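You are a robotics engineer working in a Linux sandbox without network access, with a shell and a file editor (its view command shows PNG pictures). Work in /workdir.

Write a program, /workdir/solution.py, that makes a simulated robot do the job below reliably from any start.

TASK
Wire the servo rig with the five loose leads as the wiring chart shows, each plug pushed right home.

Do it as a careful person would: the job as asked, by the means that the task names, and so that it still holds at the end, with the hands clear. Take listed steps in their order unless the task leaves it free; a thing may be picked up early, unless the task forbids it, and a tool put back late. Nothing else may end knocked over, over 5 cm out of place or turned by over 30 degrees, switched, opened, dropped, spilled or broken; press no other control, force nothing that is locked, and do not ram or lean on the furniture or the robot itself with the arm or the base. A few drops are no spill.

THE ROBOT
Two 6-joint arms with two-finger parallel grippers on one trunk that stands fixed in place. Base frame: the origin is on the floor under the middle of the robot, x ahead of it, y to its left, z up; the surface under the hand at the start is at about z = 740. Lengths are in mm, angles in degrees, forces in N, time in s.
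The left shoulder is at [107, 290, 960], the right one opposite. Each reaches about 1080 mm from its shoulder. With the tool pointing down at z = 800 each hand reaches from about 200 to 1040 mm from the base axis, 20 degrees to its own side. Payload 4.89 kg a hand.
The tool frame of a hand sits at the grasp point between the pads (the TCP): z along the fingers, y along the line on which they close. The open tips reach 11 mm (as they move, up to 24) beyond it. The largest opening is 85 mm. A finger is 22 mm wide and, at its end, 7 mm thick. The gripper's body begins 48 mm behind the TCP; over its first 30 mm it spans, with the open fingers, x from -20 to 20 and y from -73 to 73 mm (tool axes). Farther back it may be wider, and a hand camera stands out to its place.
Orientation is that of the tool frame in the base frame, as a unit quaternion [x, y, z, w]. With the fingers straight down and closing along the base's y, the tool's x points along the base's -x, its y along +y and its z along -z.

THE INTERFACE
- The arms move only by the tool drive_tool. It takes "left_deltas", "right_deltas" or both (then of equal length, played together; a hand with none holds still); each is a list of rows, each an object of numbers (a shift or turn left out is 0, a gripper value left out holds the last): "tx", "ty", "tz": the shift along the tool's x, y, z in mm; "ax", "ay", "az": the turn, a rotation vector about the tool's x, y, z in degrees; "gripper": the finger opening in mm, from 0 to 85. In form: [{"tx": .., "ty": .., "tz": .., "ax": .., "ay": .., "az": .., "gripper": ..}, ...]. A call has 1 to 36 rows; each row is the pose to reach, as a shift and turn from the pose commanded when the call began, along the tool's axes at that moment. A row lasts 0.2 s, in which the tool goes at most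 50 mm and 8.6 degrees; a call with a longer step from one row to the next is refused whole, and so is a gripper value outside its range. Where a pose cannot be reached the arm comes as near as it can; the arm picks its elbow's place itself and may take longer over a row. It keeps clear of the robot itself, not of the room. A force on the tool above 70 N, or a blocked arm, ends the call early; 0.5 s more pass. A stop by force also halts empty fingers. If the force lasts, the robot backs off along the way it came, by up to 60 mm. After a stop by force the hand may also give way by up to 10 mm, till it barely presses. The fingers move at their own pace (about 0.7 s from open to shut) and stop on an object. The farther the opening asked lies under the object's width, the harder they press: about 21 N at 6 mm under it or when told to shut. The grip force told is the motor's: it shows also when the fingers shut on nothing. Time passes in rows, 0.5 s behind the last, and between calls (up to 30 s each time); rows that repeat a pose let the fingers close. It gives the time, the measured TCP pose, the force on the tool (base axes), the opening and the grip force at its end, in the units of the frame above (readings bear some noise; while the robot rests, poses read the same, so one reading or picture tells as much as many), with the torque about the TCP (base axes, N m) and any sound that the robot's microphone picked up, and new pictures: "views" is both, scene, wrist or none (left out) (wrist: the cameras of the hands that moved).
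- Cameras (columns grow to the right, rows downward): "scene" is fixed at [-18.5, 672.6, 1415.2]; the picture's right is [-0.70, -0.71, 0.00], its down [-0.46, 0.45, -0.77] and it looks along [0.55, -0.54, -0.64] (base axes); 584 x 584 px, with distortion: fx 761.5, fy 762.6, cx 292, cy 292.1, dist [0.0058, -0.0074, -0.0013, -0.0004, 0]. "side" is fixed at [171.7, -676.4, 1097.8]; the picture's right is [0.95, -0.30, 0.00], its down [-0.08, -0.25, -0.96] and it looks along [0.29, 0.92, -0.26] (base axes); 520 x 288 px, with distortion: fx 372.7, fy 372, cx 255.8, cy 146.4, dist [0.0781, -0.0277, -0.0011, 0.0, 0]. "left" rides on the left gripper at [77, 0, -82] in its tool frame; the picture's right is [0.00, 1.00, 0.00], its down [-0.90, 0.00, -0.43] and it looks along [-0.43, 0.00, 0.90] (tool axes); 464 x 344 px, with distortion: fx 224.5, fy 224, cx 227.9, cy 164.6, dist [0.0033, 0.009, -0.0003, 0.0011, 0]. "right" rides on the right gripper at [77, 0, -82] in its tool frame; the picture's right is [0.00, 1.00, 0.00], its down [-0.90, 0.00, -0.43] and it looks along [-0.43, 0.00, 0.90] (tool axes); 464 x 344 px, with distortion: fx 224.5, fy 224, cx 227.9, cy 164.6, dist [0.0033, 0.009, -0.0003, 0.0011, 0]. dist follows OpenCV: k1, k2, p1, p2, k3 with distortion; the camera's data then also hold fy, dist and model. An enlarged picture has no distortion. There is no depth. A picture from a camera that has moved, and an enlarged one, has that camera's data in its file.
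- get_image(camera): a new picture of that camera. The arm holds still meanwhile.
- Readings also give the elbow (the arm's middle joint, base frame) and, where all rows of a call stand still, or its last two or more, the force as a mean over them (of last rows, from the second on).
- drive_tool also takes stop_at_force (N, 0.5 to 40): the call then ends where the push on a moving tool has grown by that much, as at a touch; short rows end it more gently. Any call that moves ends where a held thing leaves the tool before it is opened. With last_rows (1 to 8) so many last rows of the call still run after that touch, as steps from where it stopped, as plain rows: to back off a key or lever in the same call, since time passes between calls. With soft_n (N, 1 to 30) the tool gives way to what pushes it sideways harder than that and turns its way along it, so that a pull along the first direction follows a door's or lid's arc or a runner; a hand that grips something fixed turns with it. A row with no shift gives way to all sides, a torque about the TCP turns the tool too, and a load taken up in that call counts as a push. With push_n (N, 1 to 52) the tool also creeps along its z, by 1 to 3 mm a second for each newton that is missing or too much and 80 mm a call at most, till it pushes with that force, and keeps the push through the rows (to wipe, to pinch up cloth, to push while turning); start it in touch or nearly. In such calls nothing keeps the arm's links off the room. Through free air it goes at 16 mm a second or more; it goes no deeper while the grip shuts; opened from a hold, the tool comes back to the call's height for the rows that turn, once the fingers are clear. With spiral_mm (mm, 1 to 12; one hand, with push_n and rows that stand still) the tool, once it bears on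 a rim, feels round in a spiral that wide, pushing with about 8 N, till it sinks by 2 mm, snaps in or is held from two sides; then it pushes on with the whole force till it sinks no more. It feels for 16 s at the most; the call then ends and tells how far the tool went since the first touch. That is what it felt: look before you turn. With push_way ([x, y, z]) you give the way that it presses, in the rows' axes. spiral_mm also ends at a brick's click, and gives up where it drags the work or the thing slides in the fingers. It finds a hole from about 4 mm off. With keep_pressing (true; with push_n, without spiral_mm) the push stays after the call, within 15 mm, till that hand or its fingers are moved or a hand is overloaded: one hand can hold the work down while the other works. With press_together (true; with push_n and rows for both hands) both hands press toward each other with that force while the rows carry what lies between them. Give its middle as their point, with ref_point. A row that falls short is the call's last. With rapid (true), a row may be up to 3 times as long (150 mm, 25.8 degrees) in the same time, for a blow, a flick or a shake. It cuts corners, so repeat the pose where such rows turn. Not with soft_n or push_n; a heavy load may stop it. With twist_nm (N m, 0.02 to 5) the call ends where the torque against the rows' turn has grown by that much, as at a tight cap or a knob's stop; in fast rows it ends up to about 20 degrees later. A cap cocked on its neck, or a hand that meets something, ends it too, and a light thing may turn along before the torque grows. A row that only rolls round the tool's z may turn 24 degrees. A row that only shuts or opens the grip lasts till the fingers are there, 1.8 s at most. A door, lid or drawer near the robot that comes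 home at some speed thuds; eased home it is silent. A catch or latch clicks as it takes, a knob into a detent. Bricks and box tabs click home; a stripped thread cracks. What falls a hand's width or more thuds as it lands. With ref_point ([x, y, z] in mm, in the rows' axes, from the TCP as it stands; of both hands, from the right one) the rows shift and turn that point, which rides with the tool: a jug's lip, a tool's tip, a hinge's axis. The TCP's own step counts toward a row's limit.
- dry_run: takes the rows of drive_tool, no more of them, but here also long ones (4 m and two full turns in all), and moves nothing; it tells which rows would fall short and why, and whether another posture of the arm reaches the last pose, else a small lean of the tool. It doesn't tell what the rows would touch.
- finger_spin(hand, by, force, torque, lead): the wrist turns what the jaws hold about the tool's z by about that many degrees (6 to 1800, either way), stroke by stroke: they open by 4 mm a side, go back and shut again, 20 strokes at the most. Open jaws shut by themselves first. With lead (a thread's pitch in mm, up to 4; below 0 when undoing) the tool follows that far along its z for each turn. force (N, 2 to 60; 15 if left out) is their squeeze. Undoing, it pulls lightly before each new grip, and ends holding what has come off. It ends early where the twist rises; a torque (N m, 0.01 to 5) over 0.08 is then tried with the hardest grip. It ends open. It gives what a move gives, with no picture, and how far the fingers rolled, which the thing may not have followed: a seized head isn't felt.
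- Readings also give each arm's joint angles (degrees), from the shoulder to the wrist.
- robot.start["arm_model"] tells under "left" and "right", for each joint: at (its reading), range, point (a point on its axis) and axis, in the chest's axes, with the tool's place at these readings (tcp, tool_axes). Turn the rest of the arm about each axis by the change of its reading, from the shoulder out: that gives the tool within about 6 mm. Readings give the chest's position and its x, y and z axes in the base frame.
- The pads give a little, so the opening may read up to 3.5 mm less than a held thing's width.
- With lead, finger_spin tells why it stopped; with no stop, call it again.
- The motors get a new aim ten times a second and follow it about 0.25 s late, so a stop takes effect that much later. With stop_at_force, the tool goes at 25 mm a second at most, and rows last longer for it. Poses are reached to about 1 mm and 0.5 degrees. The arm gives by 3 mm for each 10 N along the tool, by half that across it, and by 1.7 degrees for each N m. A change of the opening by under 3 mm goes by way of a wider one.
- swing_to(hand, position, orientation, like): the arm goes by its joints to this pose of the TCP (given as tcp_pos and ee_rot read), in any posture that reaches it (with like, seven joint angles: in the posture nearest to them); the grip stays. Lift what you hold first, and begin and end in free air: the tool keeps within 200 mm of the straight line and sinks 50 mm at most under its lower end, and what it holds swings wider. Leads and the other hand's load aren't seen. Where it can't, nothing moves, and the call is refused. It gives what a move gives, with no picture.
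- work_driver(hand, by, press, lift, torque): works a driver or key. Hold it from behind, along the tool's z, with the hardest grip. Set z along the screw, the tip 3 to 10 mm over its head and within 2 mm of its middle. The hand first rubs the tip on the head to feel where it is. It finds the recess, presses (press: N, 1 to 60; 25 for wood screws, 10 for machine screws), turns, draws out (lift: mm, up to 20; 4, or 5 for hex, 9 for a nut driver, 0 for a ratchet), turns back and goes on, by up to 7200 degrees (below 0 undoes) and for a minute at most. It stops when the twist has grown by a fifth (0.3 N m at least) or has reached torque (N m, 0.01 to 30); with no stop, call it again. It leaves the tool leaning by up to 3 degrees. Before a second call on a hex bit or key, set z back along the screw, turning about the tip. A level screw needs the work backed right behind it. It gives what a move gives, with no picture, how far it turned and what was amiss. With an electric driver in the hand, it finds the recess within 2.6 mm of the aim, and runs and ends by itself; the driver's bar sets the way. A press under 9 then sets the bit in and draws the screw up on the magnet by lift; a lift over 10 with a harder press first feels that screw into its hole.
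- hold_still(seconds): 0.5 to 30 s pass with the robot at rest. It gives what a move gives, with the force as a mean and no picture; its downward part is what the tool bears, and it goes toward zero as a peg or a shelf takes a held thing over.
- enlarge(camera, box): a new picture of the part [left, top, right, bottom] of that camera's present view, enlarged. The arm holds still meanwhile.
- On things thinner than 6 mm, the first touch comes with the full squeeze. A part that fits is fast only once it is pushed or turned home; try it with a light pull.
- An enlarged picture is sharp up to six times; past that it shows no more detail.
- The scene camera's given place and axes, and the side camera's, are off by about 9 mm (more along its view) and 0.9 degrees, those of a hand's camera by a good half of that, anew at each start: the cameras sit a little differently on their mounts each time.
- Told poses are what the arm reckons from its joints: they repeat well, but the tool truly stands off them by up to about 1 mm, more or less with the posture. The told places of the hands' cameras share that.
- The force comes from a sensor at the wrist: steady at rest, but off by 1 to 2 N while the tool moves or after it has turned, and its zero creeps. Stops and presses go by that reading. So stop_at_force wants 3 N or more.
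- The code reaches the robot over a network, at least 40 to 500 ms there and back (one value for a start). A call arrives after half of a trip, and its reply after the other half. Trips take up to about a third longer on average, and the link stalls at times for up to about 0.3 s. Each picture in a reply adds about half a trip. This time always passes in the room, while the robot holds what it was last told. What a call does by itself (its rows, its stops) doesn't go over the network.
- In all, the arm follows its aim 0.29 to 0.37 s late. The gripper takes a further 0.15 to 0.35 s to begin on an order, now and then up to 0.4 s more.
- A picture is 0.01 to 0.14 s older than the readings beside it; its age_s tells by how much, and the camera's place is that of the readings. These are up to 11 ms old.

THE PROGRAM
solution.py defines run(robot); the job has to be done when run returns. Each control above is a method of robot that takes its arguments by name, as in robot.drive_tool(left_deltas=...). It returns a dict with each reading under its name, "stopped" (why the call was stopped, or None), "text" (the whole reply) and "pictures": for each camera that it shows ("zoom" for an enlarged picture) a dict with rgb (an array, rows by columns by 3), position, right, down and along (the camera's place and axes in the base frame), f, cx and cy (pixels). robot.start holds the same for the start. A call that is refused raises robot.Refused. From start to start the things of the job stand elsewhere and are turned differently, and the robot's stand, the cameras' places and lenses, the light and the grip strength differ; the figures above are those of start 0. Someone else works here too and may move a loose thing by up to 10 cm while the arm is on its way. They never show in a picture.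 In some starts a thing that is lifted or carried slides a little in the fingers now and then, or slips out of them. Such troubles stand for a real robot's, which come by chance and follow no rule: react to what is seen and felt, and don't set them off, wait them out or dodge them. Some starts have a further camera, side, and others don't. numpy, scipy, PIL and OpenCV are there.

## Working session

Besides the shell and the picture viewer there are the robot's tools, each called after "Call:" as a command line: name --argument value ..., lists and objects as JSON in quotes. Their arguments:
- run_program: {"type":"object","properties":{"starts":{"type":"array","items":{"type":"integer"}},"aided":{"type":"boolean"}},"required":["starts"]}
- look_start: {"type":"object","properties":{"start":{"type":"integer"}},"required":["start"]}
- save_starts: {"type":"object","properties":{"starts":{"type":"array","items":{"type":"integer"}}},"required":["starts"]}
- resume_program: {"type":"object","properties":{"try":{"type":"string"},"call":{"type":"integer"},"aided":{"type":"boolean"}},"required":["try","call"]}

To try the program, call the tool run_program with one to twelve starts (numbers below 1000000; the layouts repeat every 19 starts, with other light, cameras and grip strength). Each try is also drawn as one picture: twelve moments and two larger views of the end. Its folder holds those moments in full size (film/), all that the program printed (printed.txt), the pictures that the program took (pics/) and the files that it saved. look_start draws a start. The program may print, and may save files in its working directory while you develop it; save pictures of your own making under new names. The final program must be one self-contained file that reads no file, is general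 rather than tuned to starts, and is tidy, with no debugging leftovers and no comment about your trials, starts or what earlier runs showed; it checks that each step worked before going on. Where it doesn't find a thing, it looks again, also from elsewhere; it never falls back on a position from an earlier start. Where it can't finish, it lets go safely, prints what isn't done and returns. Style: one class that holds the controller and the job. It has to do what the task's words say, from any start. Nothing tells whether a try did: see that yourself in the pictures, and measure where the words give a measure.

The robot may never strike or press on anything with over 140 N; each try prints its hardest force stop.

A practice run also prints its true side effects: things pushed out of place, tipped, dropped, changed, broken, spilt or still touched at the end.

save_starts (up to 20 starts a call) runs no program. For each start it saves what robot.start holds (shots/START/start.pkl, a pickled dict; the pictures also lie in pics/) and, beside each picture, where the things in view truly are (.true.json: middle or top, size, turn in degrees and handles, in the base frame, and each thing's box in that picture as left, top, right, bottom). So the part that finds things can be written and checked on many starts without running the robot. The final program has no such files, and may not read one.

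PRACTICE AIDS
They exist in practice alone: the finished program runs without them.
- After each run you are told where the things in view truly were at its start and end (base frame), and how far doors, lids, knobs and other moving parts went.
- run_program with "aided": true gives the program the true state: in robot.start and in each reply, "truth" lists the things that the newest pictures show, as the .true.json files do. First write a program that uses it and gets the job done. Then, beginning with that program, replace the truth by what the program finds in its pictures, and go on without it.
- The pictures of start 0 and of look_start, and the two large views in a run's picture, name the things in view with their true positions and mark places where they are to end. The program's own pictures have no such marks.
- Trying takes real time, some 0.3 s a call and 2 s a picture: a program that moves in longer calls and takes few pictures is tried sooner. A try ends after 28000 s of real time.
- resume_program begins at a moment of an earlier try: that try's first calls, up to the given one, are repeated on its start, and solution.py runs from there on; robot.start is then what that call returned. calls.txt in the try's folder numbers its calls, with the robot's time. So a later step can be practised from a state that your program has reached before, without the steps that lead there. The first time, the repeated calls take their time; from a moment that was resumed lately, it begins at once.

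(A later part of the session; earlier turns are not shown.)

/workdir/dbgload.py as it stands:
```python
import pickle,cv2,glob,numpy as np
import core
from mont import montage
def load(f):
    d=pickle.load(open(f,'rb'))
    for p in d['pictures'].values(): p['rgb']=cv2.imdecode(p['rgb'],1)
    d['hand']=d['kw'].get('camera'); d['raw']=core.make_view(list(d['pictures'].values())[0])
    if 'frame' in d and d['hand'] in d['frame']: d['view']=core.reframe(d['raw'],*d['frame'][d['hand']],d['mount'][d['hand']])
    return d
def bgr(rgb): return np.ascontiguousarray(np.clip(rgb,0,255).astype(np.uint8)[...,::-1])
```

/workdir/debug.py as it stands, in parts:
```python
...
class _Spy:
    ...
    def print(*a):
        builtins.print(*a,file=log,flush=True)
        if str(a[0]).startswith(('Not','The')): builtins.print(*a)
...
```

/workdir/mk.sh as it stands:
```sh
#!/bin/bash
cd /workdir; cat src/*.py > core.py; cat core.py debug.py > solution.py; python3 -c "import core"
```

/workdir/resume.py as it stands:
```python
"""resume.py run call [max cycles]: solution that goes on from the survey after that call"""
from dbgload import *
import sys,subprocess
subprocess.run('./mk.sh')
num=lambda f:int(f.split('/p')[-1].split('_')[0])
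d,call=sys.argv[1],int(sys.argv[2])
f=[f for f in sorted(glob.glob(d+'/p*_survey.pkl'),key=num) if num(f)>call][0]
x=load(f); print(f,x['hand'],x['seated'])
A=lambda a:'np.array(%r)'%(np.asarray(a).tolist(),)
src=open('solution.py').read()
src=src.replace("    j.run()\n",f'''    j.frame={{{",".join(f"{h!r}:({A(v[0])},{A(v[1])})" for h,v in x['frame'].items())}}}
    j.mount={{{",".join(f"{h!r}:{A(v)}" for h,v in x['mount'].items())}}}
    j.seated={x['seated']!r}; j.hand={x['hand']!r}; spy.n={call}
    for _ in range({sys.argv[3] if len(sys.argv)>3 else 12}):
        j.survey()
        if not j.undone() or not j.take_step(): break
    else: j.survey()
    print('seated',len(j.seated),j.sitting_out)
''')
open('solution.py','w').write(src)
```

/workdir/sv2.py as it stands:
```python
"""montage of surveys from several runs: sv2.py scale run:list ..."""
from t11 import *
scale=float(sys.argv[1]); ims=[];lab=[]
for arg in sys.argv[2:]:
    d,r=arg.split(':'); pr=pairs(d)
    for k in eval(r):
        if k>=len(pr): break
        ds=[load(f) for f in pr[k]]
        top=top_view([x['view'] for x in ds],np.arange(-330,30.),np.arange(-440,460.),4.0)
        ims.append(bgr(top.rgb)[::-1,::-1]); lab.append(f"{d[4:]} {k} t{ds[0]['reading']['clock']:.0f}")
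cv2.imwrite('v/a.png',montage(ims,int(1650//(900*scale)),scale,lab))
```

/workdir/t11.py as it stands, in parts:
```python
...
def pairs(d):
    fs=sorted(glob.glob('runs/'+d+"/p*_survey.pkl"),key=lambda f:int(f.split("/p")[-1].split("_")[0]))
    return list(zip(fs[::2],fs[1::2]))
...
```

Call:
run_program --starts '[24,32,35,0,1,3,7,9]' --aided true

```text
start 24: the program ran to its end; ended at 885 s after 418 calls; force stops 0; side effects: none; picture: runs/026_start24/film.png
truly, at the start (base frame, mm): yellow lead middle [312.0, 143.0, 743.0]; yellow plug middle [427.0, 179.0, 747.0], turned -100.0 degrees; yellow plug middle [408.0, 70.0, 747.0], turned -100.0 degrees; red lead middle [363.0, 248.0, 743.0]; red plug middle [444.0, 307.0, 747.0], turned -74.0 degrees; red plug middle [463.0, 239.0, 747.0], turned -74.0 degrees; blue lead middle [390.0, 12.0, 743.0]; blue plug middle [487.0, 34.0, 747.0], turned -98.0 degrees; blue plug middle [477.0, -36.0, 747.0], turned -98.0 degrees; blue lead middle [379.0, -147.0, 743.0]; blue plug middle [478.0, -139.0, 747.0], turned -106.0 degrees; blue plug middle [459.0, -206.0, 747.0], turned -106.0 degrees; blue lead middle [299.0, -186.0, 744.0]; blue plug middle [394.0, -153.0, 747.0], turned -92.0 degrees; blue plug middle [389.0, -224.0, 747.0], turned -91.0 degrees; rig stop button middle [548.0, 335.0, 813.0], slid to -0.0 (shut 0.0, open 5.0)
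truly, at the end (base frame, mm): yellow lead middle [399.0, 232.0, 754.0]; yellow plug middle [497.0, 335.0, 770.0], turned -90.0 degrees; yellow plug middle [497.0, 130.0, 770.0], turned -90.0 degrees; red lead middle [410.0, 160.0, 755.0]; red plug middle [497.0, 235.0, 770.0], turned -90.0 degrees; red plug middle [497.0, 85.0, 770.0], turned -90.0 degrees; blue lead middle [406.0, -12.0, 755.0]; blue plug middle [496.0, 40.0, 770.0], turned -90.0 degrees; blue plug middle [496.0, -66.0, 770.0], turned -90.0 degrees; blue lead middle [405.0, -145.0, 756.0]; blue plug middle [496.0, -104.0, 770.0], turned -90.0 degrees; blue plug middle [496.0, -186.0, 770.0], turned -90.0 degrees; blue lead middle [405.0, -265.0, 756.0]; blue plug middle [496.0, -224.0, 770.0], turned -90.0 degrees; blue plug middle [496.0, -306.0, 770.0], turned -90.0 degrees; rig stop button middle [548.0, 335.0, 813.0], slid to -0.0 (shut 0.0, open 5.0)
truly, parts that move: rig stop button slides from 0 (shut) to 5 (open) mm: -0 at the start, -0 to -0 on the way, -0 at the end
The rig is wired as the chart shows.

start 32: the program ran to its end; ended at 687 s after 378 calls; force stops 0; side effects: none; picture: runs/026_start32/film.png
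truly, at the start (base frame, mm): yellow lead middle [310.0, 115.0, 744.0]; yellow plug middle [411.0, 183.0, 747.0], turned -84.0 degrees; yellow plug middle [424.0, 73.0, 747.0], turned -83.0 degrees; red lead middle [360.0, 314.0, 743.0]; red plug middle [451.0, 356.0, 747.0], turned -86.0 degrees; red plug middle [456.0, 286.0, 747.0], turned -86.0 degrees; blue lead middle [358.0, 44.0, 743.0]; blue plug middle [456.0, 27.0, 747.0], turned -120.0 degrees; blue plug middle [420.0, -33.0, 747.0], turned -120.0 degrees; blue lead middle [327.0, -157.0, 743.0]; blue plug middle [414.0, -109.0, 747.0], turned -82.0 degrees; blue plug middle [424.0, -179.0, 747.0], turned -82.0 degrees; blue lead middle [314.0, -306.0, 743.0]; blue plug middle [387.0, -239.0, 747.0], turned -68.0 degrees; blue plug middle [413.0, -303.0, 747.0], turned -68.0 degrees; rig stop button middle [548.0, 335.0, 813.0], slid to -0.0 (shut 0.0, open 5.0)
truly, at the end (base frame, mm): yellow lead middle [399.0, 233.0, 754.0]; yellow plug middle [497.0, 335.0, 770.0], turned -90.0 degrees; yellow plug middle [497.0, 130.0, 770.0], turned -90.0 degrees; red lead middle [410.0, 160.0, 755.0]; red plug middle [497.0, 235.0, 770.0], turned -90.0 degrees; red plug middle [497.0, 85.0, 770.0], turned -90.0 degrees; blue lead middle [406.0, -13.0, 756.0]; blue plug middle [496.0, 40.0, 770.0], turned -90.0 degrees; blue plug middle [496.0, -66.0, 770.0], turned -90.0 degrees; blue lead middle [405.0, -146.0, 756.0]; blue plug middle [496.0, -104.0, 770.0], turned -90.0 degrees; blue plug middle [496.0, -186.0, 770.0], turned -90.0 degrees; blue lead middle [405.0, -265.0, 756.0]; blue plug middle [496.0, -224.0, 770.0], turned -90.0 degrees; blue plug middle [496.0, -306.0, 770.0], turned -90.0 degrees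; rig stop button middle [548.0, 335.0, 813.0], slid to -0.0 (shut 0.0, open 5.0)
truly, parts that move: rig stop button slides from 0 (shut) to 5 (open) mm: -0 at the start, -0 to -0 on the way, -0 at the end
The rig is wired as the chart shows.

start 35: the program ran to its end; ended at 712 s after 374 calls; force stops 0; side effects: none; picture: runs/026_start35/film.png
truly, at the start (base frame, mm): yellow lead middle [348.0, 106.0, 744.0]; yellow plug middle [448.0, 182.0, 747.0], turned -85.0 degrees; yellow plug middle [458.0, 72.0, 747.0], turned -85.0 degrees; red lead middle [356.0, 362.0, 743.0]; red plug middle [449.0, 399.0, 747.0], turned -89.0 degrees; red plug middle [451.0, 329.0, 747.0], turned -89.0 degrees; blue lead middle [252.0, 128.0, 743.0]; blue plug middle [340.0, 174.0, 747.0], turned -83.0 degrees; blue plug middle [349.0, 105.0, 747.0], turned -83.0 degrees; blue lead middle [231.0, -103.0, 743.0]; blue plug middle [298.0, -30.0, 747.0], turned -63.0 degrees; blue plug middle [330.0, -93.0, 747.0], turned -63.0 degrees; blue lead middle [244.0, -221.0, 743.0]; blue plug middle [334.0, -179.0, 747.0], turned -85.0 degrees; blue plug middle [340.0, -248.0, 747.0], turned -85.0 degrees; rig stop button middle [548.0, 385.0, 813.0], slid to -0.0 (shut 0.0, open 5.0)
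truly, at the end (base frame, mm): yellow lead middle [400.0, 275.0, 753.0]; yellow plug middle [497.0, 385.0, 769.0], turned -90.0 degrees; yellow plug middle [497.0, 180.0, 770.0], turned -90.0 degrees; red lead middle [410.0, 210.0, 755.0]; red plug middle [497.0, 285.0, 770.0], turned -90.0 degrees; red plug middle [497.0, 135.0, 770.0], turned -90.0 degrees; blue plug middle [496.0, 90.0, 770.0], turned -90.0 degrees; blue plug middle [496.0, -16.0, 770.0], turned -90.0 degrees; blue lead middle [404.0, -95.0, 755.0]; blue plug middle [496.0, -54.0, 770.0], turned -90.0 degrees; blue plug middle [496.0, -136.0, 769.0], turned -90.0 degrees; blue lead middle [405.0, -216.0, 756.0]; blue plug middle [496.0, -174.0, 770.0], turned -90.0 degrees; blue plug middle [496.0, -256.0, 770.0], turned -90.0 degrees; rig stop button middle [548.0, 385.0, 813.0], slid to -0.0 (shut 0.0, open 5.0)
truly, parts that move: rig stop button slides from 0 (shut) to 5 (open) mm: -0 at the start, -0 to -0 on the way, -0 at the end
The rig is wired as the chart shows.

start 0: the program ran to its end; ended at 802 s after 371 calls; force stops 0; side effects: none; picture: runs/026_start0/film.png
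truly, at the start (base frame, mm): yellow lead middle [371.0, 213.0, 743.0]; yellow plug middle [470.0, 282.0, 747.0], turned -82.0 degrees; yellow plug middle [485.0, 173.0, 747.0], turned -83.0 degrees; red lead middle [391.0, 393.0, 743.0]; red plug middle [491.0, 400.0, 747.0], turned -106.0 degrees; red plug middle [471.0, 332.0, 747.0], turned -106.0 degrees; blue lead middle [373.0, 142.0, 745.0]; blue plug middle [469.0, 123.0, 747.0], turned -124.0 degrees; blue plug middle [433.0, 62.0, 747.0], turned -121.0 degrees; blue lead middle [275.0, -11.0, 743.0]; blue plug middle [366.0, 29.0, 747.0], turned -87.0 degrees; blue plug middle [370.0, -41.0, 747.0], turned -87.0 degrees; blue lead middle [366.0, -130.0, 743.0]; blue plug middle [463.0, -106.0, 747.0], turned -97.0 degrees; blue plug middle [455.0, -176.0, 747.0], turned -97.0 degrees; rig stop button middle [598.0, 435.0, 813.0], slid to -0.0 (shut 0.0, open 5.0)
truly, at the end (base frame, mm): yellow lead middle [449.0, 332.0, 754.0]; yellow plug middle [547.0, 435.0, 770.0], turned -90.0 degrees; yellow plug middle [547.0, 230.0, 770.0], turned -90.0 degrees; red lead middle [459.0, 261.0, 758.0]; red plug middle [547.0, 335.0, 770.0], turned -90.0 degrees; red plug middle [547.0, 185.0, 770.0], turned -90.0 degrees; blue lead middle [456.0, 87.0, 756.0]; blue plug middle [546.0, 140.0, 770.0], turned -90.0 degrees; blue plug middle [546.0, 34.0, 770.0], turned -90.0 degrees; blue lead middle [455.0, -44.0, 756.0]; blue plug middle [546.0, -4.0, 770.0], turned -90.0 degrees; blue plug middle [546.0, -86.0, 770.0], turned -90.0 degrees; blue lead middle [455.0, -165.0, 756.0]; blue plug middle [546.0, -124.0, 770.0], turned -90.0 degrees; blue plug middle [546.0, -206.0, 770.0], turned -90.0 degrees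; rig stop button middle [598.0, 435.0, 813.0], slid to -0.0 (shut 0.0, open 5.0)
truly, parts that move: rig stop button slides from 0 (shut) to 5 (open) mm: -0 at the start, -0 to -0 on the way, -0 at the end
The rig is wired as the chart shows.

start 1: the program ran to its end; ended at 768 s after 383 calls; force stops 0; side effects: none; picture: runs/026_start1/film.png
truly, at the start (base frame, mm): yellow lead middle [323.0, 111.0, 743.0]; yellow plug middle [439.0, 144.0, 747.0], turned -101.0 degrees; yellow plug middle [418.0, 36.0, 747.0], turned -101.0 degrees; red lead middle [277.0, 214.0, 743.0]; red plug middle [360.0, 270.0, 747.0], turned -76.0 degrees; red plug middle [376.0, 202.0, 747.0], turned -76.0 degrees; blue lead middle [279.0, -88.0, 743.0]; blue plug middle [366.0, -39.0, 747.0], turned -78.0 degrees; blue plug middle [375.0, -104.0, 747.0], turned -78.0 degrees; blue lead middle [290.0, -180.0, 743.0]; blue plug middle [389.0, -175.0, 747.0], turned -105.0 degrees; blue plug middle [368.0, -240.0, 747.0], turned -109.0 degrees; blue lead middle [392.0, -258.0, 743.0]; blue plug middle [477.0, -197.0, 747.0], turned -105.0 degrees; blue plug middle [459.0, -265.0, 747.0], turned -105.0 degrees; rig stop button middle [548.0, 285.0, 813.0], slid to -0.0 (shut 0.0, open 5.0)
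truly, at the end (base frame, mm): yellow lead middle [407.0, 161.0, 754.0]; yellow plug middle [497.0, 285.0, 770.0], turned -90.0 degrees; yellow plug middle [497.0, 80.0, 770.0], turned -90.0 degrees; red lead middle [411.0, 120.0, 756.0]; red plug middle [497.0, 185.0, 770.0], turned -90.0 degrees; red plug middle [497.0, 35.0, 770.0], turned -90.0 degrees; blue lead middle [406.0, -63.0, 756.0]; blue plug middle [496.0, -10.0, 770.0], turned -90.0 degrees; blue plug middle [496.0, -116.0, 770.0], turned -90.0 degrees; blue lead middle [404.0, -194.0, 755.0]; blue plug middle [496.0, -154.0, 770.0], turned -90.0 degrees; blue plug middle [496.0, -236.0, 769.0], turned -90.0 degrees; blue lead middle [426.0, -356.0, 756.0]; blue plug middle [496.0, -274.0, 770.0], turned -90.0 degrees; blue plug middle [496.0, -356.0, 770.0], turned -90.0 degrees; rig stop button middle [548.0, 285.0, 813.0], slid to -0.0 (shut 0.0, open 5.0)
truly, parts that move: rig stop button slides from 0 (shut) to 5 (open) mm: -0 at the start, -0 to -0 on the way, -0 at the end
The rig is wired as the chart shows.

start 3: the program ran to its end; ended at 692 s after 390 calls; force stops 0; side effects: none; picture: runs/026_start3/film.png
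truly, at the start (base frame, mm): yellow lead middle [354.0, 120.0, 743.0]; yellow plug middle [468.0, 160.0, 747.0], turned -98.0 degrees; yellow plug middle [453.0, 51.0, 747.0], turned -98.0 degrees; red lead middle [433.0, 308.0, 743.0]; red plug middle [533.0, 307.0, 747.0], turned -110.0 degrees; red plug middle [509.0, 242.0, 747.0], turned -110.0 degrees; blue lead middle [413.0, -70.0, 743.0]; blue plug middle [481.0, 3.0, 747.0], turned -63.0 degrees; blue plug middle [512.0, -60.0, 747.0], turned -63.0 degrees; blue lead middle [295.0, -141.0, 743.0]; blue plug middle [384.0, -97.0, 747.0], turned -85.0 degrees; blue plug middle [391.0, -167.0, 747.0], turned -85.0 degrees; blue lead middle [361.0, -263.0, 743.0]; blue plug middle [461.0, -259.0, 747.0], turned -108.0 degrees; blue plug middle [439.0, -326.0, 747.0], turned -108.0 degrees; rig stop button middle [598.0, 335.0, 813.0], slid to -0.0 (shut 0.0, open 5.0)
truly, at the end (base frame, mm): yellow lead middle [449.0, 233.0, 753.0]; yellow plug middle [547.0, 335.0, 770.0], turned -90.0 degrees; yellow plug middle [547.0, 130.0, 770.0], turned -90.0 degrees; red lead middle [460.0, 164.0, 754.0]; red plug middle [547.0, 235.0, 770.0], turned -90.0 degrees; red plug middle [546.0, 85.0, 769.0], turned -91.0 degrees; blue lead middle [456.0, -14.0, 755.0]; blue plug middle [546.0, 40.0, 770.0], turned -90.0 degrees; blue plug middle [546.0, -66.0, 770.0], turned -90.0 degrees; blue lead middle [454.0, -145.0, 755.0]; blue plug middle [546.0, -104.0, 770.0], turned -90.0 degrees; blue plug middle [546.0, -186.0, 769.0], turned -90.0 degrees; blue lead middle [455.0, -264.0, 755.0]; blue plug middle [546.0, -224.0, 770.0], turned -90.0 degrees; blue plug middle [546.0, -306.0, 770.0], turned -90.0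 degrees; rig stop button middle [598.0, 335.0, 813.0], slid to -0.0 (shut 0.0, open 5.0)
truly, parts that move: rig stop button slides from 0 (shut) to 5 (open) mm: -0 at the start, -0 to -0 on the way, -0 at the end
The rig is wired as the chart shows.

start 7: the program ran to its end; ended at 799 s after 373 calls; force stops 0; side effects: none; picture: runs/026_start7/film.png
truly, at the start (base frame, mm): yellow lead middle [397.0, 89.0, 743.0]; yellow plug middle [455.0, 195.0, 747.0], turned -56.0 degrees; yellow plug middle [517.0, 104.0, 747.0], turned -56.0 degrees; red lead middle [405.0, 351.0, 743.0]; red plug middle [505.0, 349.0, 747.0], turned -111.0 degrees; red plug middle [480.0, 284.0, 747.0], turned -111.0 degrees; blue lead middle [479.0, 9.0, 743.0]; blue plug middle [573.0, 43.0, 747.0], turned -91.0 degrees; blue plug middle [572.0, -27.0, 747.0], turned -91.0 degrees; blue lead middle [364.0, -177.0, 743.0]; blue plug middle [422.0, -97.0, 747.0], turned -57.0 degrees; blue plug middle [461.0, -156.0, 747.0], turned -57.0 degrees; blue lead middle [456.0, -304.0, 743.0]; blue plug middle [554.0, -288.0, 747.0], turned -101.0 degrees; blue plug middle [540.0, -357.0, 747.0], turned -101.0 degrees; rig stop button middle [648.0, 335.0, 813.0], slid to -0.0 (shut 0.0, open 5.0)
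truly, at the end (base frame, mm): yellow lead middle [499.0, 231.0, 754.0]; yellow plug middle [597.0, 335.0, 770.0], turned -90.0 degrees; yellow plug middle [597.0, 130.0, 770.0], turned -90.0 degrees; red lead middle [509.0, 159.0, 758.0]; red plug middle [596.0, 235.0, 770.0], turned -89.0 degrees; red plug middle [597.0, 85.0, 770.0], turned -90.0 degrees; blue lead middle [506.0, -13.0, 756.0]; blue plug middle [596.0, 40.0, 770.0], turned -90.0 degrees; blue plug middle [596.0, -66.0, 770.0], turned -90.0 degrees; blue lead middle [505.0, -145.0, 756.0]; blue plug middle [596.0, -104.0, 770.0], turned -90.0 degrees; blue plug middle [596.0, -186.0, 770.0], turned -90.0 degrees; blue lead middle [505.0, -264.0, 756.0]; blue plug middle [596.0, -224.0, 770.0], turned -90.0 degrees; blue plug middle [596.0, -306.0, 770.0], turned -90.0 degrees; rig stop button middle [648.0, 335.0, 813.0], slid to -0.0 (shut 0.0, open 5.0)
truly, parts that move: rig stop button slides from 0 (shut) to 5 (open) mm: -0 at the start, -0 to -0 on the way, -0 at the end
The rig is wired as the chart shows.

start 9: the program ran to its end; ended at 786 s after 371 calls; force stops 0; side effects: none; picture: runs/026_start9/film.png
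truly, at the start (base frame, mm): yellow lead middle [353.0, 166.0, 743.0]; yellow plug middle [463.0, 224.0, 747.0], turned -89.0 degrees; yellow plug middle [458.0, 114.0, 747.0], turned -86.0 degrees; red lead middle [371.0, 315.0, 743.0]; red plug middle [446.0, 381.0, 747.0], turned -69.0 degrees; red plug middle [471.0, 315.0, 747.0], turned -69.0 degrees; blue lead middle [339.0, 94.0, 745.0]; blue plug middle [421.0, 59.0, 747.0], turned -138.0 degrees; blue plug middle [400.0, 11.0, 747.0], turned -129.0 degrees; blue lead middle [302.0, -74.0, 743.0]; blue plug middle [401.0, -80.0, 747.0], turned -114.0 degrees; blue plug middle [372.0, -144.0, 747.0], turned -114.0 degrees; blue lead middle [307.0, -209.0, 743.0]; blue plug middle [405.0, -230.0, 747.0], turned -123.0 degrees; blue plug middle [366.0, -289.0, 747.0], turned -123.0 degrees; rig stop button middle [548.0, 385.0, 813.0], slid to -0.0 (shut 0.0, open 5.0)
truly, at the end (base frame, mm): yellow lead middle [402.0, 277.0, 755.0]; yellow plug middle [497.0, 385.0, 770.0], turned -90.0 degrees; yellow plug middle [497.0, 180.0, 771.0], turned -90.0 degrees; red lead middle [412.0, 221.0, 756.0]; red plug middle [497.0, 285.0, 770.0], turned -90.0 degrees; red plug middle [497.0, 135.0, 770.0], turned -90.0 degrees; blue lead middle [406.0, 38.0, 755.0]; blue plug middle [496.0, 90.0, 770.0], turned -90.0 degrees; blue plug middle [496.0, -16.0, 769.0], turned -90.0 degrees; blue lead middle [405.0, -94.0, 756.0]; blue plug middle [496.0, -54.0, 770.0], turned -90.0 degrees; blue plug middle [496.0, -136.0, 770.0], turned -90.0 degrees; blue lead middle [405.0, -214.0, 756.0]; blue plug middle [496.0, -174.0, 770.0], turned -90.0 degrees; blue plug middle [496.0, -256.0, 770.0], turned -90.0 degrees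; rig stop button middle [548.0, 385.0, 813.0], slid to -0.0 (shut 0.0, open 5.0)
truly, parts that move: rig stop button slides from 0 (shut) to 5 (open) mm: -0 at the start, -0 to -0 on the way, -0 at the end
The rig is wired as the chart shows.
```

```bash
cd /workdir; python3 lg.py runs/026_start*
```

```text
026_start0 WIN EOUT [DROP 0.07 80 0.0] [not carried None 0.0] EOUT [DROP 0.3 80 0.0] [not carried None 0.0] CPOWER> [DROP 0.26 80 0.0] CPOWER> BAT> [DROP 1.0 80 0.0] EOUT STOP CSTOP [high] SOUT EIN [high] SIN CBUS BAT CPOWER [The rig is wired as]
026_start1 BAT> [DROP 0.48 80 0.0] STOP CSTOP [high] [slide 1.7] SIN [DROP 0.98 80 0.0] [not carried None 0.0] SIN [DROP 0.36 80 0.0] [not carried None 0.0] WIN EOUT CBUS BAT> [DROP 0.88 80 0.0] BAT> SIN SOUT EIN(s1.5) BAT> BAT CPOWER(s3.6) [The rig is wired as]
026_start24 EOUT> [DROP 0.88 80 0.0] STOP [DROP 0.35 80 0.0] [not carried None 0.0] CSTOP> [DROP 0.61 80 0.0] SIN> CBUS STOP>(r1.2) SIN [high] CPOWER BAT [DROP 0.54 167 0.0] [not carried None 0.0] CSTOP BAT(r-10.4)!NF [pull] [STOPPED 237 move<reach_down<draw_out<take_step stopped in] [w 3.1] BAT(s1.8) STOP SOUT WIN EIN [high] [STOPPED 346 move<carry<_faulty<bring_to_socket stopped in] [not carried stopped in row] EOUT EIN(r2.6) [The rig is wired as]
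026_start3 CPOWER> EOUT [DROP 1.0 80 0.0] [not carried None 0.0] EOUT [DROP 0.34 80 0.0] [not carried None 0.0] STOP(s2.2) CSTOP(s1.5) [high] CPOWER(s1.5) [DROP 0.4 80 0.0] [not carried None 0.0] SIN(s2.5) [DROP 0.05 80 0.0] [not carried None 0.0] SIN(s2.5) CBUS(s2.5) [high] EOUT WIN [high] EIN SOUT BAT(s1.6) CPOWER(r-9.4)(s1.6)!NF [pull] [STOPPED 336 move<reach_down<draw_out<take_step stopped in] [w 3.2] CPOWER(s3.3) [The rig is wired as]
026_start32 CPOWER> [DROP 0.56 80 0.0] CPOWER> [DROP 0.88 81 0.0] EIN SOUT [high] EOUT [DROP 0.47 80 0.0] [not carried None 0.0] EOUT [DROP 0.21 80 0.0] [not carried None 0.0] BAT STOP SIN CSTOP> CBUS CPOWER CSTOP EOUT WIN [The rig is wired as]
026_start35 STOP> EOUT WIN [DROP 0.77 194 0.0] [not carried None 0.0] WIN [DROP 0.93 80 0.0] [not carried None 0.0] WIN EIN [DROP 0.76 80 0.0] [not carried None 0.0] EIN [DROP 0.5 80 0.0] [not carried None 0.0] CPOWER BAT [high] CSTOP STOP [high] EIN SOUT SIN CBUS [The rig is wired as]
026_start7 STOP> [DROP 0.04 80 0.0] STOP> [DROP 1.0 80 0.0] CBUS [DROP 0.38 81 0.0] [not carried None 0.0] CBUS SIN [slide -1.5] [DROP 0.45 80 0.0] SIN EOUT WIN EIN [survey: blue margin 24 [25,] SOUT CSTOP CPOWER BAT> [high] BAT [high] STOP [The rig is wired as]
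026_start9 SOUT EIN [DROP 0.26 197 0.0] [not carried None 0.0] EIN EOUT WIN SIN CSTOP> CBUS CPOWER [DROP 0.81 80 0.0] [not carried None 0.0] CPOWER(r3.8) [DROP 0.99 80 0.0] [not carried None 0.0] CPOWER BAT [high] STOP(s1.5) CSTOP(s1.5) [DROP 0.25 80 0.0] [not carried None 0.0] CSTOP(s1.5) [The rig is wired as]
```

```bash
cd /workdir && grep -B6 -A12 "STOPPED 346" runs/026_start24/log.txt | cut -c1-220; cat runs/026_start*/log.txt | grep "  check" | awk '{print $NF}' | sort -n | uniq -c | tr '\n' ';'; echo; grep -A8 "^[0-9]* BATTERY POWER  " runs/026_start7/log.txt | tail -10;  tail -22 runs/026_start3/log.txt; cat runs/026_start*/log.txt | grep -A1 "  down" | grep -B1 eased
```

```text
  ranked [(1.7, 'ELBOW IN'), (15.2, 'ELBOW OUT')]
738 ELBOW IN  [ -49. -207.  -18.] grip 3 3.0 28 room 23.5 snag 0.0 
  hover [ 0.1  0.8  0.  -1.1  0. ] 1.0
  down [ 0.7 -0.1  0.3] [-0.1  0.1  0.1]
  width 16.1
  high
STOPPED 346 move<carry<_faulty<bring_to_socket stopped in row 8 (right hand): the held thing left the tool; the commanded pose is now the measured one
  not carried stopped in row 8 (right hand): the held thing left the tool; the commanded pose is now the measured one 0.0
  ranked [(4.5, 'ELBOW OUT'), (4.6, 'ELBOW IN'), (6.7, 'ELBOW OUT>')]
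766 ELBOW OUT  [-184. -161.   84.] grip 3 5.5 28 room 32.2 snag 0.0 
  hover [-0.   1.8  0.   0.5  0. ] 1.0
  down [ 0.3 -0.3  0.3] [-0.1  0.2  0.1]
  width 16.1
  slide -0.5 [-1.3 -0.6 -0.3]
  push -3.0 [-5.2 -0.  -0.3] [-8.  -3.2  1.8] 
  push 6.5 [ 0.7 -0.  -0.1] [-21.3  -3.6   5.4] heard: snap
  check ELBOW OUT 0.6
  ranked [(3.2, 'ELBOW IN')]
808 ELBOW IN  [ -22. -137.   17.] grip 8 3.0 22 room 2.6 snag 0.0 
      4 0.1;      5 0.2;     14 0.3;     18 0.4;     25 0.5;     28 0.6;     27 0.7;     13 0.8;     17 0.9;      5 1.0;      4 1.1;      1 1.2;      2 1.3;
664 BATTERY POWER  [-69. 281.  48.] grip 3 3.0 28 room 26.3 snag 0.0 
  hover [ 0.2 -0.4  0.   0.4  0. ] 1.0
  down [ 0.  -0.   0.2] [0.5 0.2 0.4]
  width 16.0
  high
  slide 0.6 [ 1.6 -0.9  1.1]
  push -5.0 [-6.  -0.3  1.1] [-3.  -0.6  4.6] 
  push 6.5 [ 0.2 -0.4  1. ] [-20.   -1.6   7.9] heard: snap
  check BATTERY POWER 1.3
  eased [ 0.4 -0.1  2. ] [-0.3  0.1 -0.1]
  width 3.2
  ranked [(5.3, 'CONTROLLER POWER')]
625 CONTROLLER POWER  [-64. 186. -43.] grip 3 3.0 28 room 15.9 snag 3.3 
  hover [-0.2  0.7  0.  -0.6  0. ] 1.0
  down [ 0.4 -0.2 -0.3] [0.  0.  0.5]
  width 15.9
  slide -0.4 [-0.2  0.5  0. ]
  push -5.0 [-6.8  0.8 -2.2] [-5.8  1.9 -3.1] 
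  push 6.5 [-0.6  0.7 -1.4] [-22.9   0.8   2.3] heard: snap
  check CONTROLLER POWER 1.1
  check STOP 0.8
  check CONTROLLER STOP 0.5
  check BATTERY POWER 0.6
  check CONTROLLER POWER 1.2
  check CONTROLLER BUS 0.2
  check SHOULDER IN 0.2
  check SHOULDER OUT 0.5
  check ELBOW IN 0.8
  check ELBOW OUT 1.0
  check WRIST IN 0.9
The rig is wired as the chart shows.
  down [0.4 0.2 0.8] [ 0.1  0.3 -0.2]
  eased [0.4 0.4 1.7] [-0.4 -0.2 -0.4]
--
  down [0.4 0.1 0.9] [-0.3 -0.1  0.4]
  eased [ 0.4 -0.1  2. ] [-0.3  0.1 -0.1]
```

```bash
cd /workdir && export OMP_NUM_THREADS=1 OPENBLAS_NUM_THREADS=1; python3 sv2.py 0.6 "026_start24:range(8,20)" "026_start3:range(14,20)"
```

```text
(no output)
```

View /workdir/v/a.png

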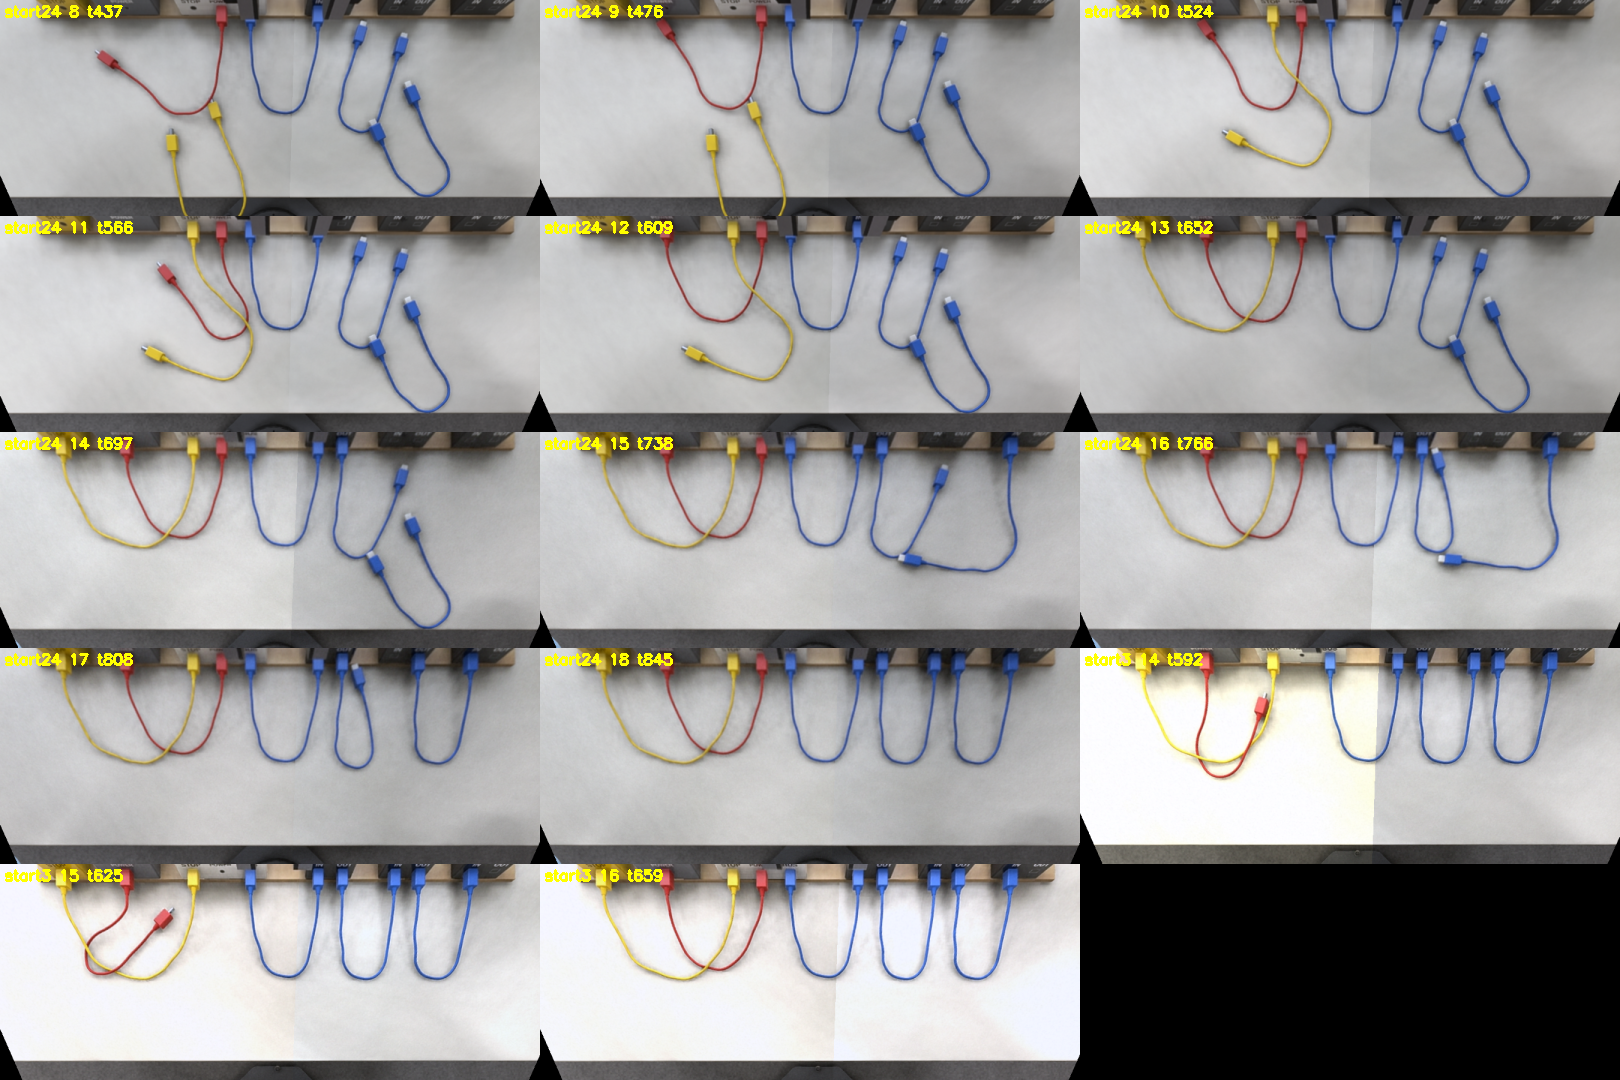

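```bash
cd /workdir && cat mkroll.py; ls runs/010_start16/*survey* | tail -30 | sed 's/runs.010_start16.//g' | tr '\n' ' '; ls -d runs/01[1-6]*; export OMP_NUM_THREADS=1 OPENBLAS_NUM_THREADS=1; python3 - <<'E'
from t11 import *
pr=pairs('010_start16'); print([(k,p[0].split('/')[-1]) for k,p in enumerate(pr)][-12:])
E
```

```text
from dbgload import *
import sys
x=load('runs/010_start16/p437_seen_in_hand.pkl')
A=lambda a:'np.array(%r)'%(np.asarray(a).tolist(),)
src=open('solution.py').read()
src=src.replace("    j.run()\n",f'''    j.frame={{{",".join(f"{h!r}:({A(v[0])},{A(v[1])})" for h,v in x['frame'].items())}}}
    j.mount={{{",".join(f"{h!r}:{A(v)}" for h,v in x['mount'].items())}}}
    j.hand=h='right'; spy.n=436
    def report():
        p,ax=j.pose(h); j.move(h,(p[0],p[1],121),ax,step=20)
        j.move(h,(-185,-47,160),tool_axes(),grip=60)
        v=j.look(h,HOVER_BOX)
        T=[t for t in j.reading['truth'] if t['name']=='blue plug' and t['centre'][2]<765]
        print([(t['centre'],t['yaw'],t['tilt'],t['foot_top_z']) for t in T],j.heard)
        top=top_view([changed(v,rgb=v.rgb)],np.arange(-280.,-80),np.arange(-160.,60),4.0)
        return find_plugs(top,colour_mask(top.rgb,'blue'),1,[])[0]
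    for sign in {sys.argv[1]}:
        p,ax=j.pose(h); heading=bearing(-ax[:,0])
        boot=np.r_[p[:2]-27*direction(heading),8.0]
        def lean(point,heading,roll):
            axes=turn('z',heading)@turn('x',roll)@tool_axes()
            return point-(FINGER_REACH-2.5)*axes[:,2],axes
        j.grip(h,24)
        j.move(h,*lean(boot+2*UP,heading,0),step=8)
        j.move(h,*lean(boot+UP,heading,-20*sign),grip=13,rest=2,stop_at_force=10)
        print('force',j.force(h),j.pose(h)[0]-lean(boot+UP,heading,-20*sign)[0],'width',j.grip(h,0))
        j.move(h,*lean(boot+30*UP,heading,-20*sign),step=10)
        j.move(h,*lean(boot+30*UP,heading,56*sign),step=10)
        j.look(h,GRIP_BOX)
        j.move(h,*lean(boot+12*UP,heading,56*sign),step=4,stop_at_force=6)
        print('force',j.force(h),j.reading['stopped'])
        j.grip(h,14); j.look(h,GRIP_BOX)
        j.move(h,j.pose(h)[0]-40*j.pose(h)[1][:,2],step=10)
        pose=report()
        print(pose,j.pick(SimpleNamespace(colour='blue',pose=pose),body_grip(pose,opening=28)))
        if j.reading['right_width']>15: break
''')
open('solution.py','w').write(src)
p424_survey.pkl p425_survey.pkl p427_survey.pkl p428_survey.pkl p430_survey.pkl p431_survey.pkl p455_survey.pkl p456_survey.pkl p458_survey.pkl p459_survey.pkl p461_survey.pkl p462_survey.pkl p464_survey.pkl p465_survey.pkl p486_survey.pkl p487_survey.pkl p489_survey.pkl p490_survey.pkl p492_survey.pkl p493_survey.pkl p495_survey.pkl p496_survey.pkl p511_survey.pkl p512_survey.pkl p516_survey.pkl p517_survey.pkl p519_survey.pkl p520_survey.pkl p522_survey.pkl p523_survey.pkl runs/011_start0
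runs/011_start1
runs/011_start2
runs/011_start3
runs/011_start4
runs/011_start5
runs/011_start6
runs/011_start7
runs/011_start8
runs/011_start9
runs/012_start10
runs/012_start11
runs/012_start12
runs/012_start13
runs/012_start14
runs/012_start15
runs/012_start16
runs/012_start17
runs/012_start18
runs/013_start16
runs/014_start16
runs/015_start16
runs/016_start16
[(41, 'p455_survey.pkl'), (42, 'p458_survey.pkl'), (43, 'p461_survey.pkl'), (44, 'p464_survey.pkl'), (45, 'p486_survey.pkl'), (46, 'p489_survey.pkl'), (47, 'p492_survey.pkl'), (48, 'p495_survey.pkl'), (49, 'p511_survey.pkl'), (50, 'p516_survey.pkl'), (51, 'p519_survey.pkl'), (52, 'p522_survey.pkl')]
```

```bash
cd /workdir && export OMP_NUM_THREADS=1 OPENBLAS_NUM_THREADS=1; python3 resume.py runs/010_start16 422 5
```

```text
runs/010_start16/p424_survey.pkl right {'ELBOW OUT': 'blue', 'WRIST IN': 'blue', 'ELBOW IN': 'blue', 'BATTERY POWER': 'red', 'STOP': 'yellow', 'CONTROLLER STOP': 'yellow', 'CONTROLLER BUS': 'blue', 'CONTROLLER POWER': 'red', 'SHOULDER OUT': 'blue'}
```

Call:
resume_program --try "010_start16" --call 422 --aided true

```text
start 16: the program ran to its end; ended at 893 s after 83 calls; force stops 0; side effects: none; picture: runs/027_start16/film.png
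truly, at the start (base frame, mm): yellow lead middle [348.0, 106.0, 744.0]; yellow plug middle [448.0, 182.0, 747.0], turned -85.0 degrees; yellow plug middle [458.0, 72.0, 747.0], turned -85.0 degrees; red lead middle [356.0, 362.0, 743.0]; red plug middle [449.0, 399.0, 747.0], turned -89.0 degrees; red plug middle [451.0, 329.0, 747.0], turned -89.0 degrees; blue lead middle [252.0, 128.0, 743.0]; blue plug middle [340.0, 174.0, 747.0], turned -83.0 degrees; blue plug middle [349.0, 105.0, 747.0], turned -83.0 degrees; blue lead middle [231.0, -103.0, 743.0]; blue plug middle [298.0, -30.0, 747.0], turned -63.0 degrees; blue plug middle [330.0, -93.0, 747.0], turned -63.0 degrees; blue lead middle [244.0, -221.0, 743.0]; blue plug middle [334.0, -179.0, 747.0], turned -85.0 degrees; blue plug middle [340.0, -248.0, 747.0], turned -85.0 degrees; rig stop button middle [548.0, 385.0, 813.0], slid to -0.0 (shut 0.0, open 5.0)
truly, at the end (base frame, mm): yellow lead middle [401.0, 274.0, 753.0]; yellow plug middle [497.0, 385.0, 770.0], turned -90.0 degrees; yellow plug middle [497.0, 180.0, 770.0], turned -90.0 degrees; red lead middle [436.0, 201.0, 765.0]; red plug middle [497.0, 285.0, 770.0], turned -90.0 degrees; red plug middle [497.0, 135.0, 770.0], turned -90.0 degrees; blue lead middle [359.0, 47.0, 759.0]; blue plug middle [496.0, 90.0, 770.0], turned -90.0 degrees; blue plug middle [318.0, -8.0, 752.0], turned -113.0 degrees; blue lead middle [405.0, -94.0, 755.0]; blue plug middle [496.0, -54.0, 770.0], turned -90.0 degrees; blue plug middle [496.0, -136.0, 770.0], turned -90.0 degrees; blue lead middle [405.0, -215.0, 755.0]; blue plug middle [496.0, -174.0, 770.0], turned -90.0 degrees; blue plug middle [496.0, -256.0, 770.0], turned -90.0 degrees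; rig stop button middle [548.0, 385.0, 813.0], slid to -0.0 (shut 0.0, open 5.0)
truly, parts that move: rig stop button slides from 0 (shut) to 5 (open) mm: -0 at the start, -0 to -0 on the way, -0 at the end
```

```bash
cd /workdir && cat runs/027_start16/log.txt | cut -c1-200; export OMP_NUM_THREADS=1 OPENBLAS_NUM_THREADS=1; python3 sv2.py 0.8 "027_start16:range(10)"
```

```text
  ranked [(0.0, 'SHOULDER IN')]
737 SHOULDER IN  [-167.  -47.   -8.] grip 3 3.0 28 room 25.2 snag 0.0 
  hover [0.8 1.3 0.  1.3 0. ] 0.99
  down [ 1.  -0.2 -0. ] [-0.1  0.1  0.5]
  width 14.1
  roll over -1.0 [-195.  -72.    7.  -34.    0.]
  ranked [(0.1, 'SHOULDER IN')]
776 SHOULDER IN  [-200.  -75.  -36.] grip 3 3.0 28 room 25.6 snag 0.0 
  hover [ 1.9 -0.3  0.   0.2  0. ] 1.0
  down [-0.2  0.2 -0. ] [ 0.2  0.2 -0.2]
  width 20.0
  ranked [(1.1, 'SHOULDER IN')]
801 SHOULDER IN  [-200.  -75.  -36.] grip 3 3.0 28 room 25.0 snag 0.0 
  hover [ 1.8 -0.2  0.   0.8  0. ] 1.0
  down [-0.2 -0.2 -0.1] [0.2 0.  0.2]
  width 19.5
  ranked [(2.1, 'SHOULDER IN')]
822 SHOULDER IN  [-199.  -75.  -36.] grip 3 3.0 28 room 25.0 snag 0.0 NOT FREE
  pull 10 [-225.  -31.    0.] 66 to [-209.    6.] 31
STOPPED 474 move<reach_down<draw_out<take_step stopped in row 15 (right hand): the force on the tool changed by as much as was asked; the commanded pose now 
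  down [0.7 0.6 0.3] [0.5 0.1 0.7]
  eased [0.6 0.7 1.3] [-0.3 -0.3  0. ]
  width 3.5
  ranked [(3.0, 'SHOULDER IN')]
855 SHOULDER IN  [-173.  -29.   -7.] grip 3 3.0 28 room 20.7 snag 0.0 
  hover [ 0.7  0.4  0.  -1.5  0. ] 0.99
  down [ 0.5  0.2 -0.4] [-0.3 -0.3  0.1]
  width 20.8
  roll over -1.0 [-195.  -60.    7.  -30.    0.]
seated 9 set()
```

View /workdir/v/a.png

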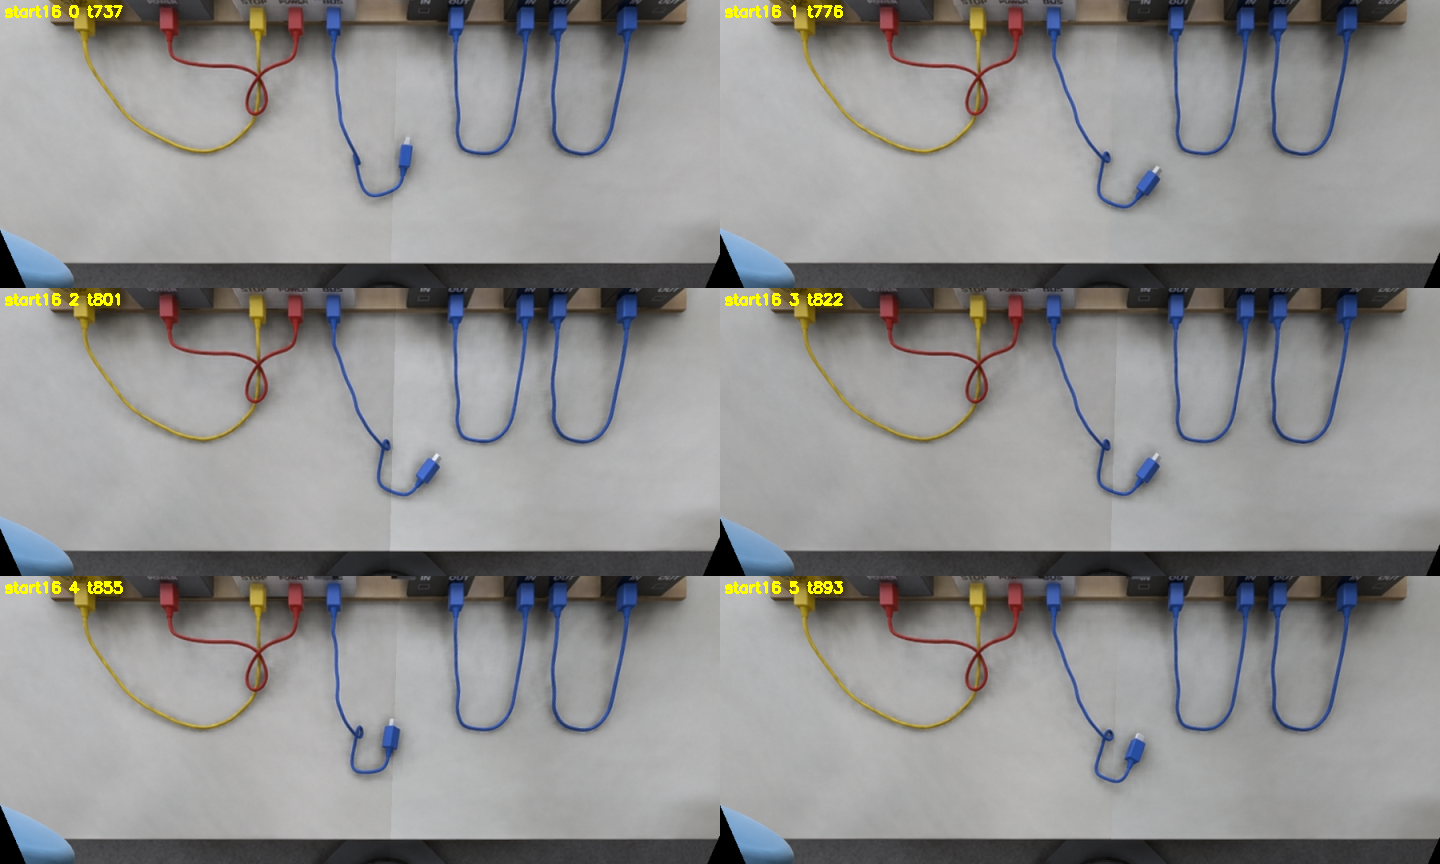

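```bash
cd /workdir && for k in 013 014 015 016; do echo == $k; cat runs/${k}_start16/printed.txt | cut -c1-260 | head -14; done; ls runs/027_start16 | head -50
```

```text
== 013
[([330.0, -9.0, 749.0], -94.0, 92, [740.0, 759.0])] 
  hover [  2.6  -0.3   0.  -15.8   0. ] 0.99
  down [-0.1 -0.1  0.6] [ 0.1 -0.3  0.1]
  width 14.1
[  3.1   0.  -19.7]
[([320.0, -23.0, 750.0], -99.0, 94, [739.0, 760.0])] 
  hover [  3.1  -0.3   0.  -22.1   0. ] 0.99
  down [-0.1  0.1  0.1] [-0.1  0.1  0.7]
  width 14.4
[  3.1   0.  -19.3]
[([318.0, -38.0, 752.0], -56.0, 106, [737.0, 766.0])] 
  hover [  2.8   1.6   0.  -66.    0. ] 1.0
  down [0.1 0.2 0.7] [-0.2 -0.7  0.1]
  width 14.1
== 014
force [-0.8  0.3  0.7] [ 0.4 -0.7  0.9] width 14.1
force [-0.7 -0.  -0.1] None
[([340.0, 7.0, 748.0], -93.0, 90, [740.0, 756.0])] 
  hover [-0.2  0.2  0.  -0.9  0. ] 0.95
  down [-0.   0.1  0.3] [ 0.1 -0.4  0.2]
  width 14.1
[-168.4  -42.5    7.    -2.5    0. ] [  3.    0.  -19.2]
force [ 0.1 -0.8  2.3] [ 0.5 -0.1  0.9] width 14.4
force [-0.5 -0.7  0.3] None
[([325.0, -11.0, 751.0], -31.0, 105, [737.0, 765.0])] 
  hover [ 1.  -0.9  0.  -2.1  0. ] 0.98
  down [-0.   0.2 -0.3] [-0.7  0.4  0. ]
  width 14.1
[-182.3  -61.8    7.   -25.     0. ] [  3.2   0.  -18.7]
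== 015
force [-0.8  0.2  1.2] [ 0.6 -0.6  0.6] width 8.3
force [-0.7 -0.1 -0.4] None
[([339.0, 6.0, 748.0], -66.0, 90, [740.0, 756.0])] 
  hover [ 0.2  0.2  0.  -0.4  0. ] 0.98
  down [-0.2 -0.  -0.2] [ 0.3 -0.3  0. ]
  width 14.1
[-169.7  -43.9    7.    -2.2    0. ] [  3.2   0.  -18.8]
force [ 0.1 -0.1 -0.3] [0.5 0.3 0.3] width 8.0
force [-0.4 -0.3  0.6] None
[([329.0, -14.0, 749.0], -105.0, 90, [740.0, 759.0])] 
  hover [ 0.3  0.1  0.  -0.   0. ] 0.99
  down [0.  0.5 0.5] [ 0.1  0.2 -0.2]
  width 14.1
[-179.6  -64.5    7.   -14.     0. ] [  3.1   0.  -19.4]
== 016
force [ 0.4 -0.5  0.2] [ 0.2 -0.3  0.4] width 8.3
force [-0.5 -0.3  0. ] None
[([328.0, -20.0, 753.0], -76.0, 104, [738.0, 768.0])] 
  hover [0.9 0.1 0.  1.  0. ] 1.0
  down [-0.6 -0.2  0.2] [ 0.6 -0.6  0.4]
  width 14.1
[-178.7  -70.7    7.   -20.8    0. ] [  2.7   0.  -19. ]
force [ 0.3 -0.2 -0.2] [ 0.4 -0.1 -0.2] width 8.3
force [-0.6 -0.2  0.3] None
[([325.0, -32.0, 751.0], -115.0, 90, [740.0, 761.0])] 
  hover [ 0.4 -0.   0.   0.1  0. ] 1.0
  down [-0.2 -0.1  0.1] [0. 0. 0.]
  width 21.1
[-183.   -82.9    7.   -25.2    0. ] None
calls.txt
film
film.png
log.txt
p424_survey.pkl
p425_survey.pkl
p427_hover.pkl
p445_survey.pkl
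p446_survey.pkl
p448_hover.pkl
p456_survey.pkl
p457_survey.pkl
p459_hover.pkl
p467_survey.pkl
p468_survey.pkl
p470_hover.pkl
p484_survey.pkl
p485_survey.pkl
p487_hover.pkl
p504_survey.pkl
p505_survey.pkl
pics
printed.txt
solution.py
```

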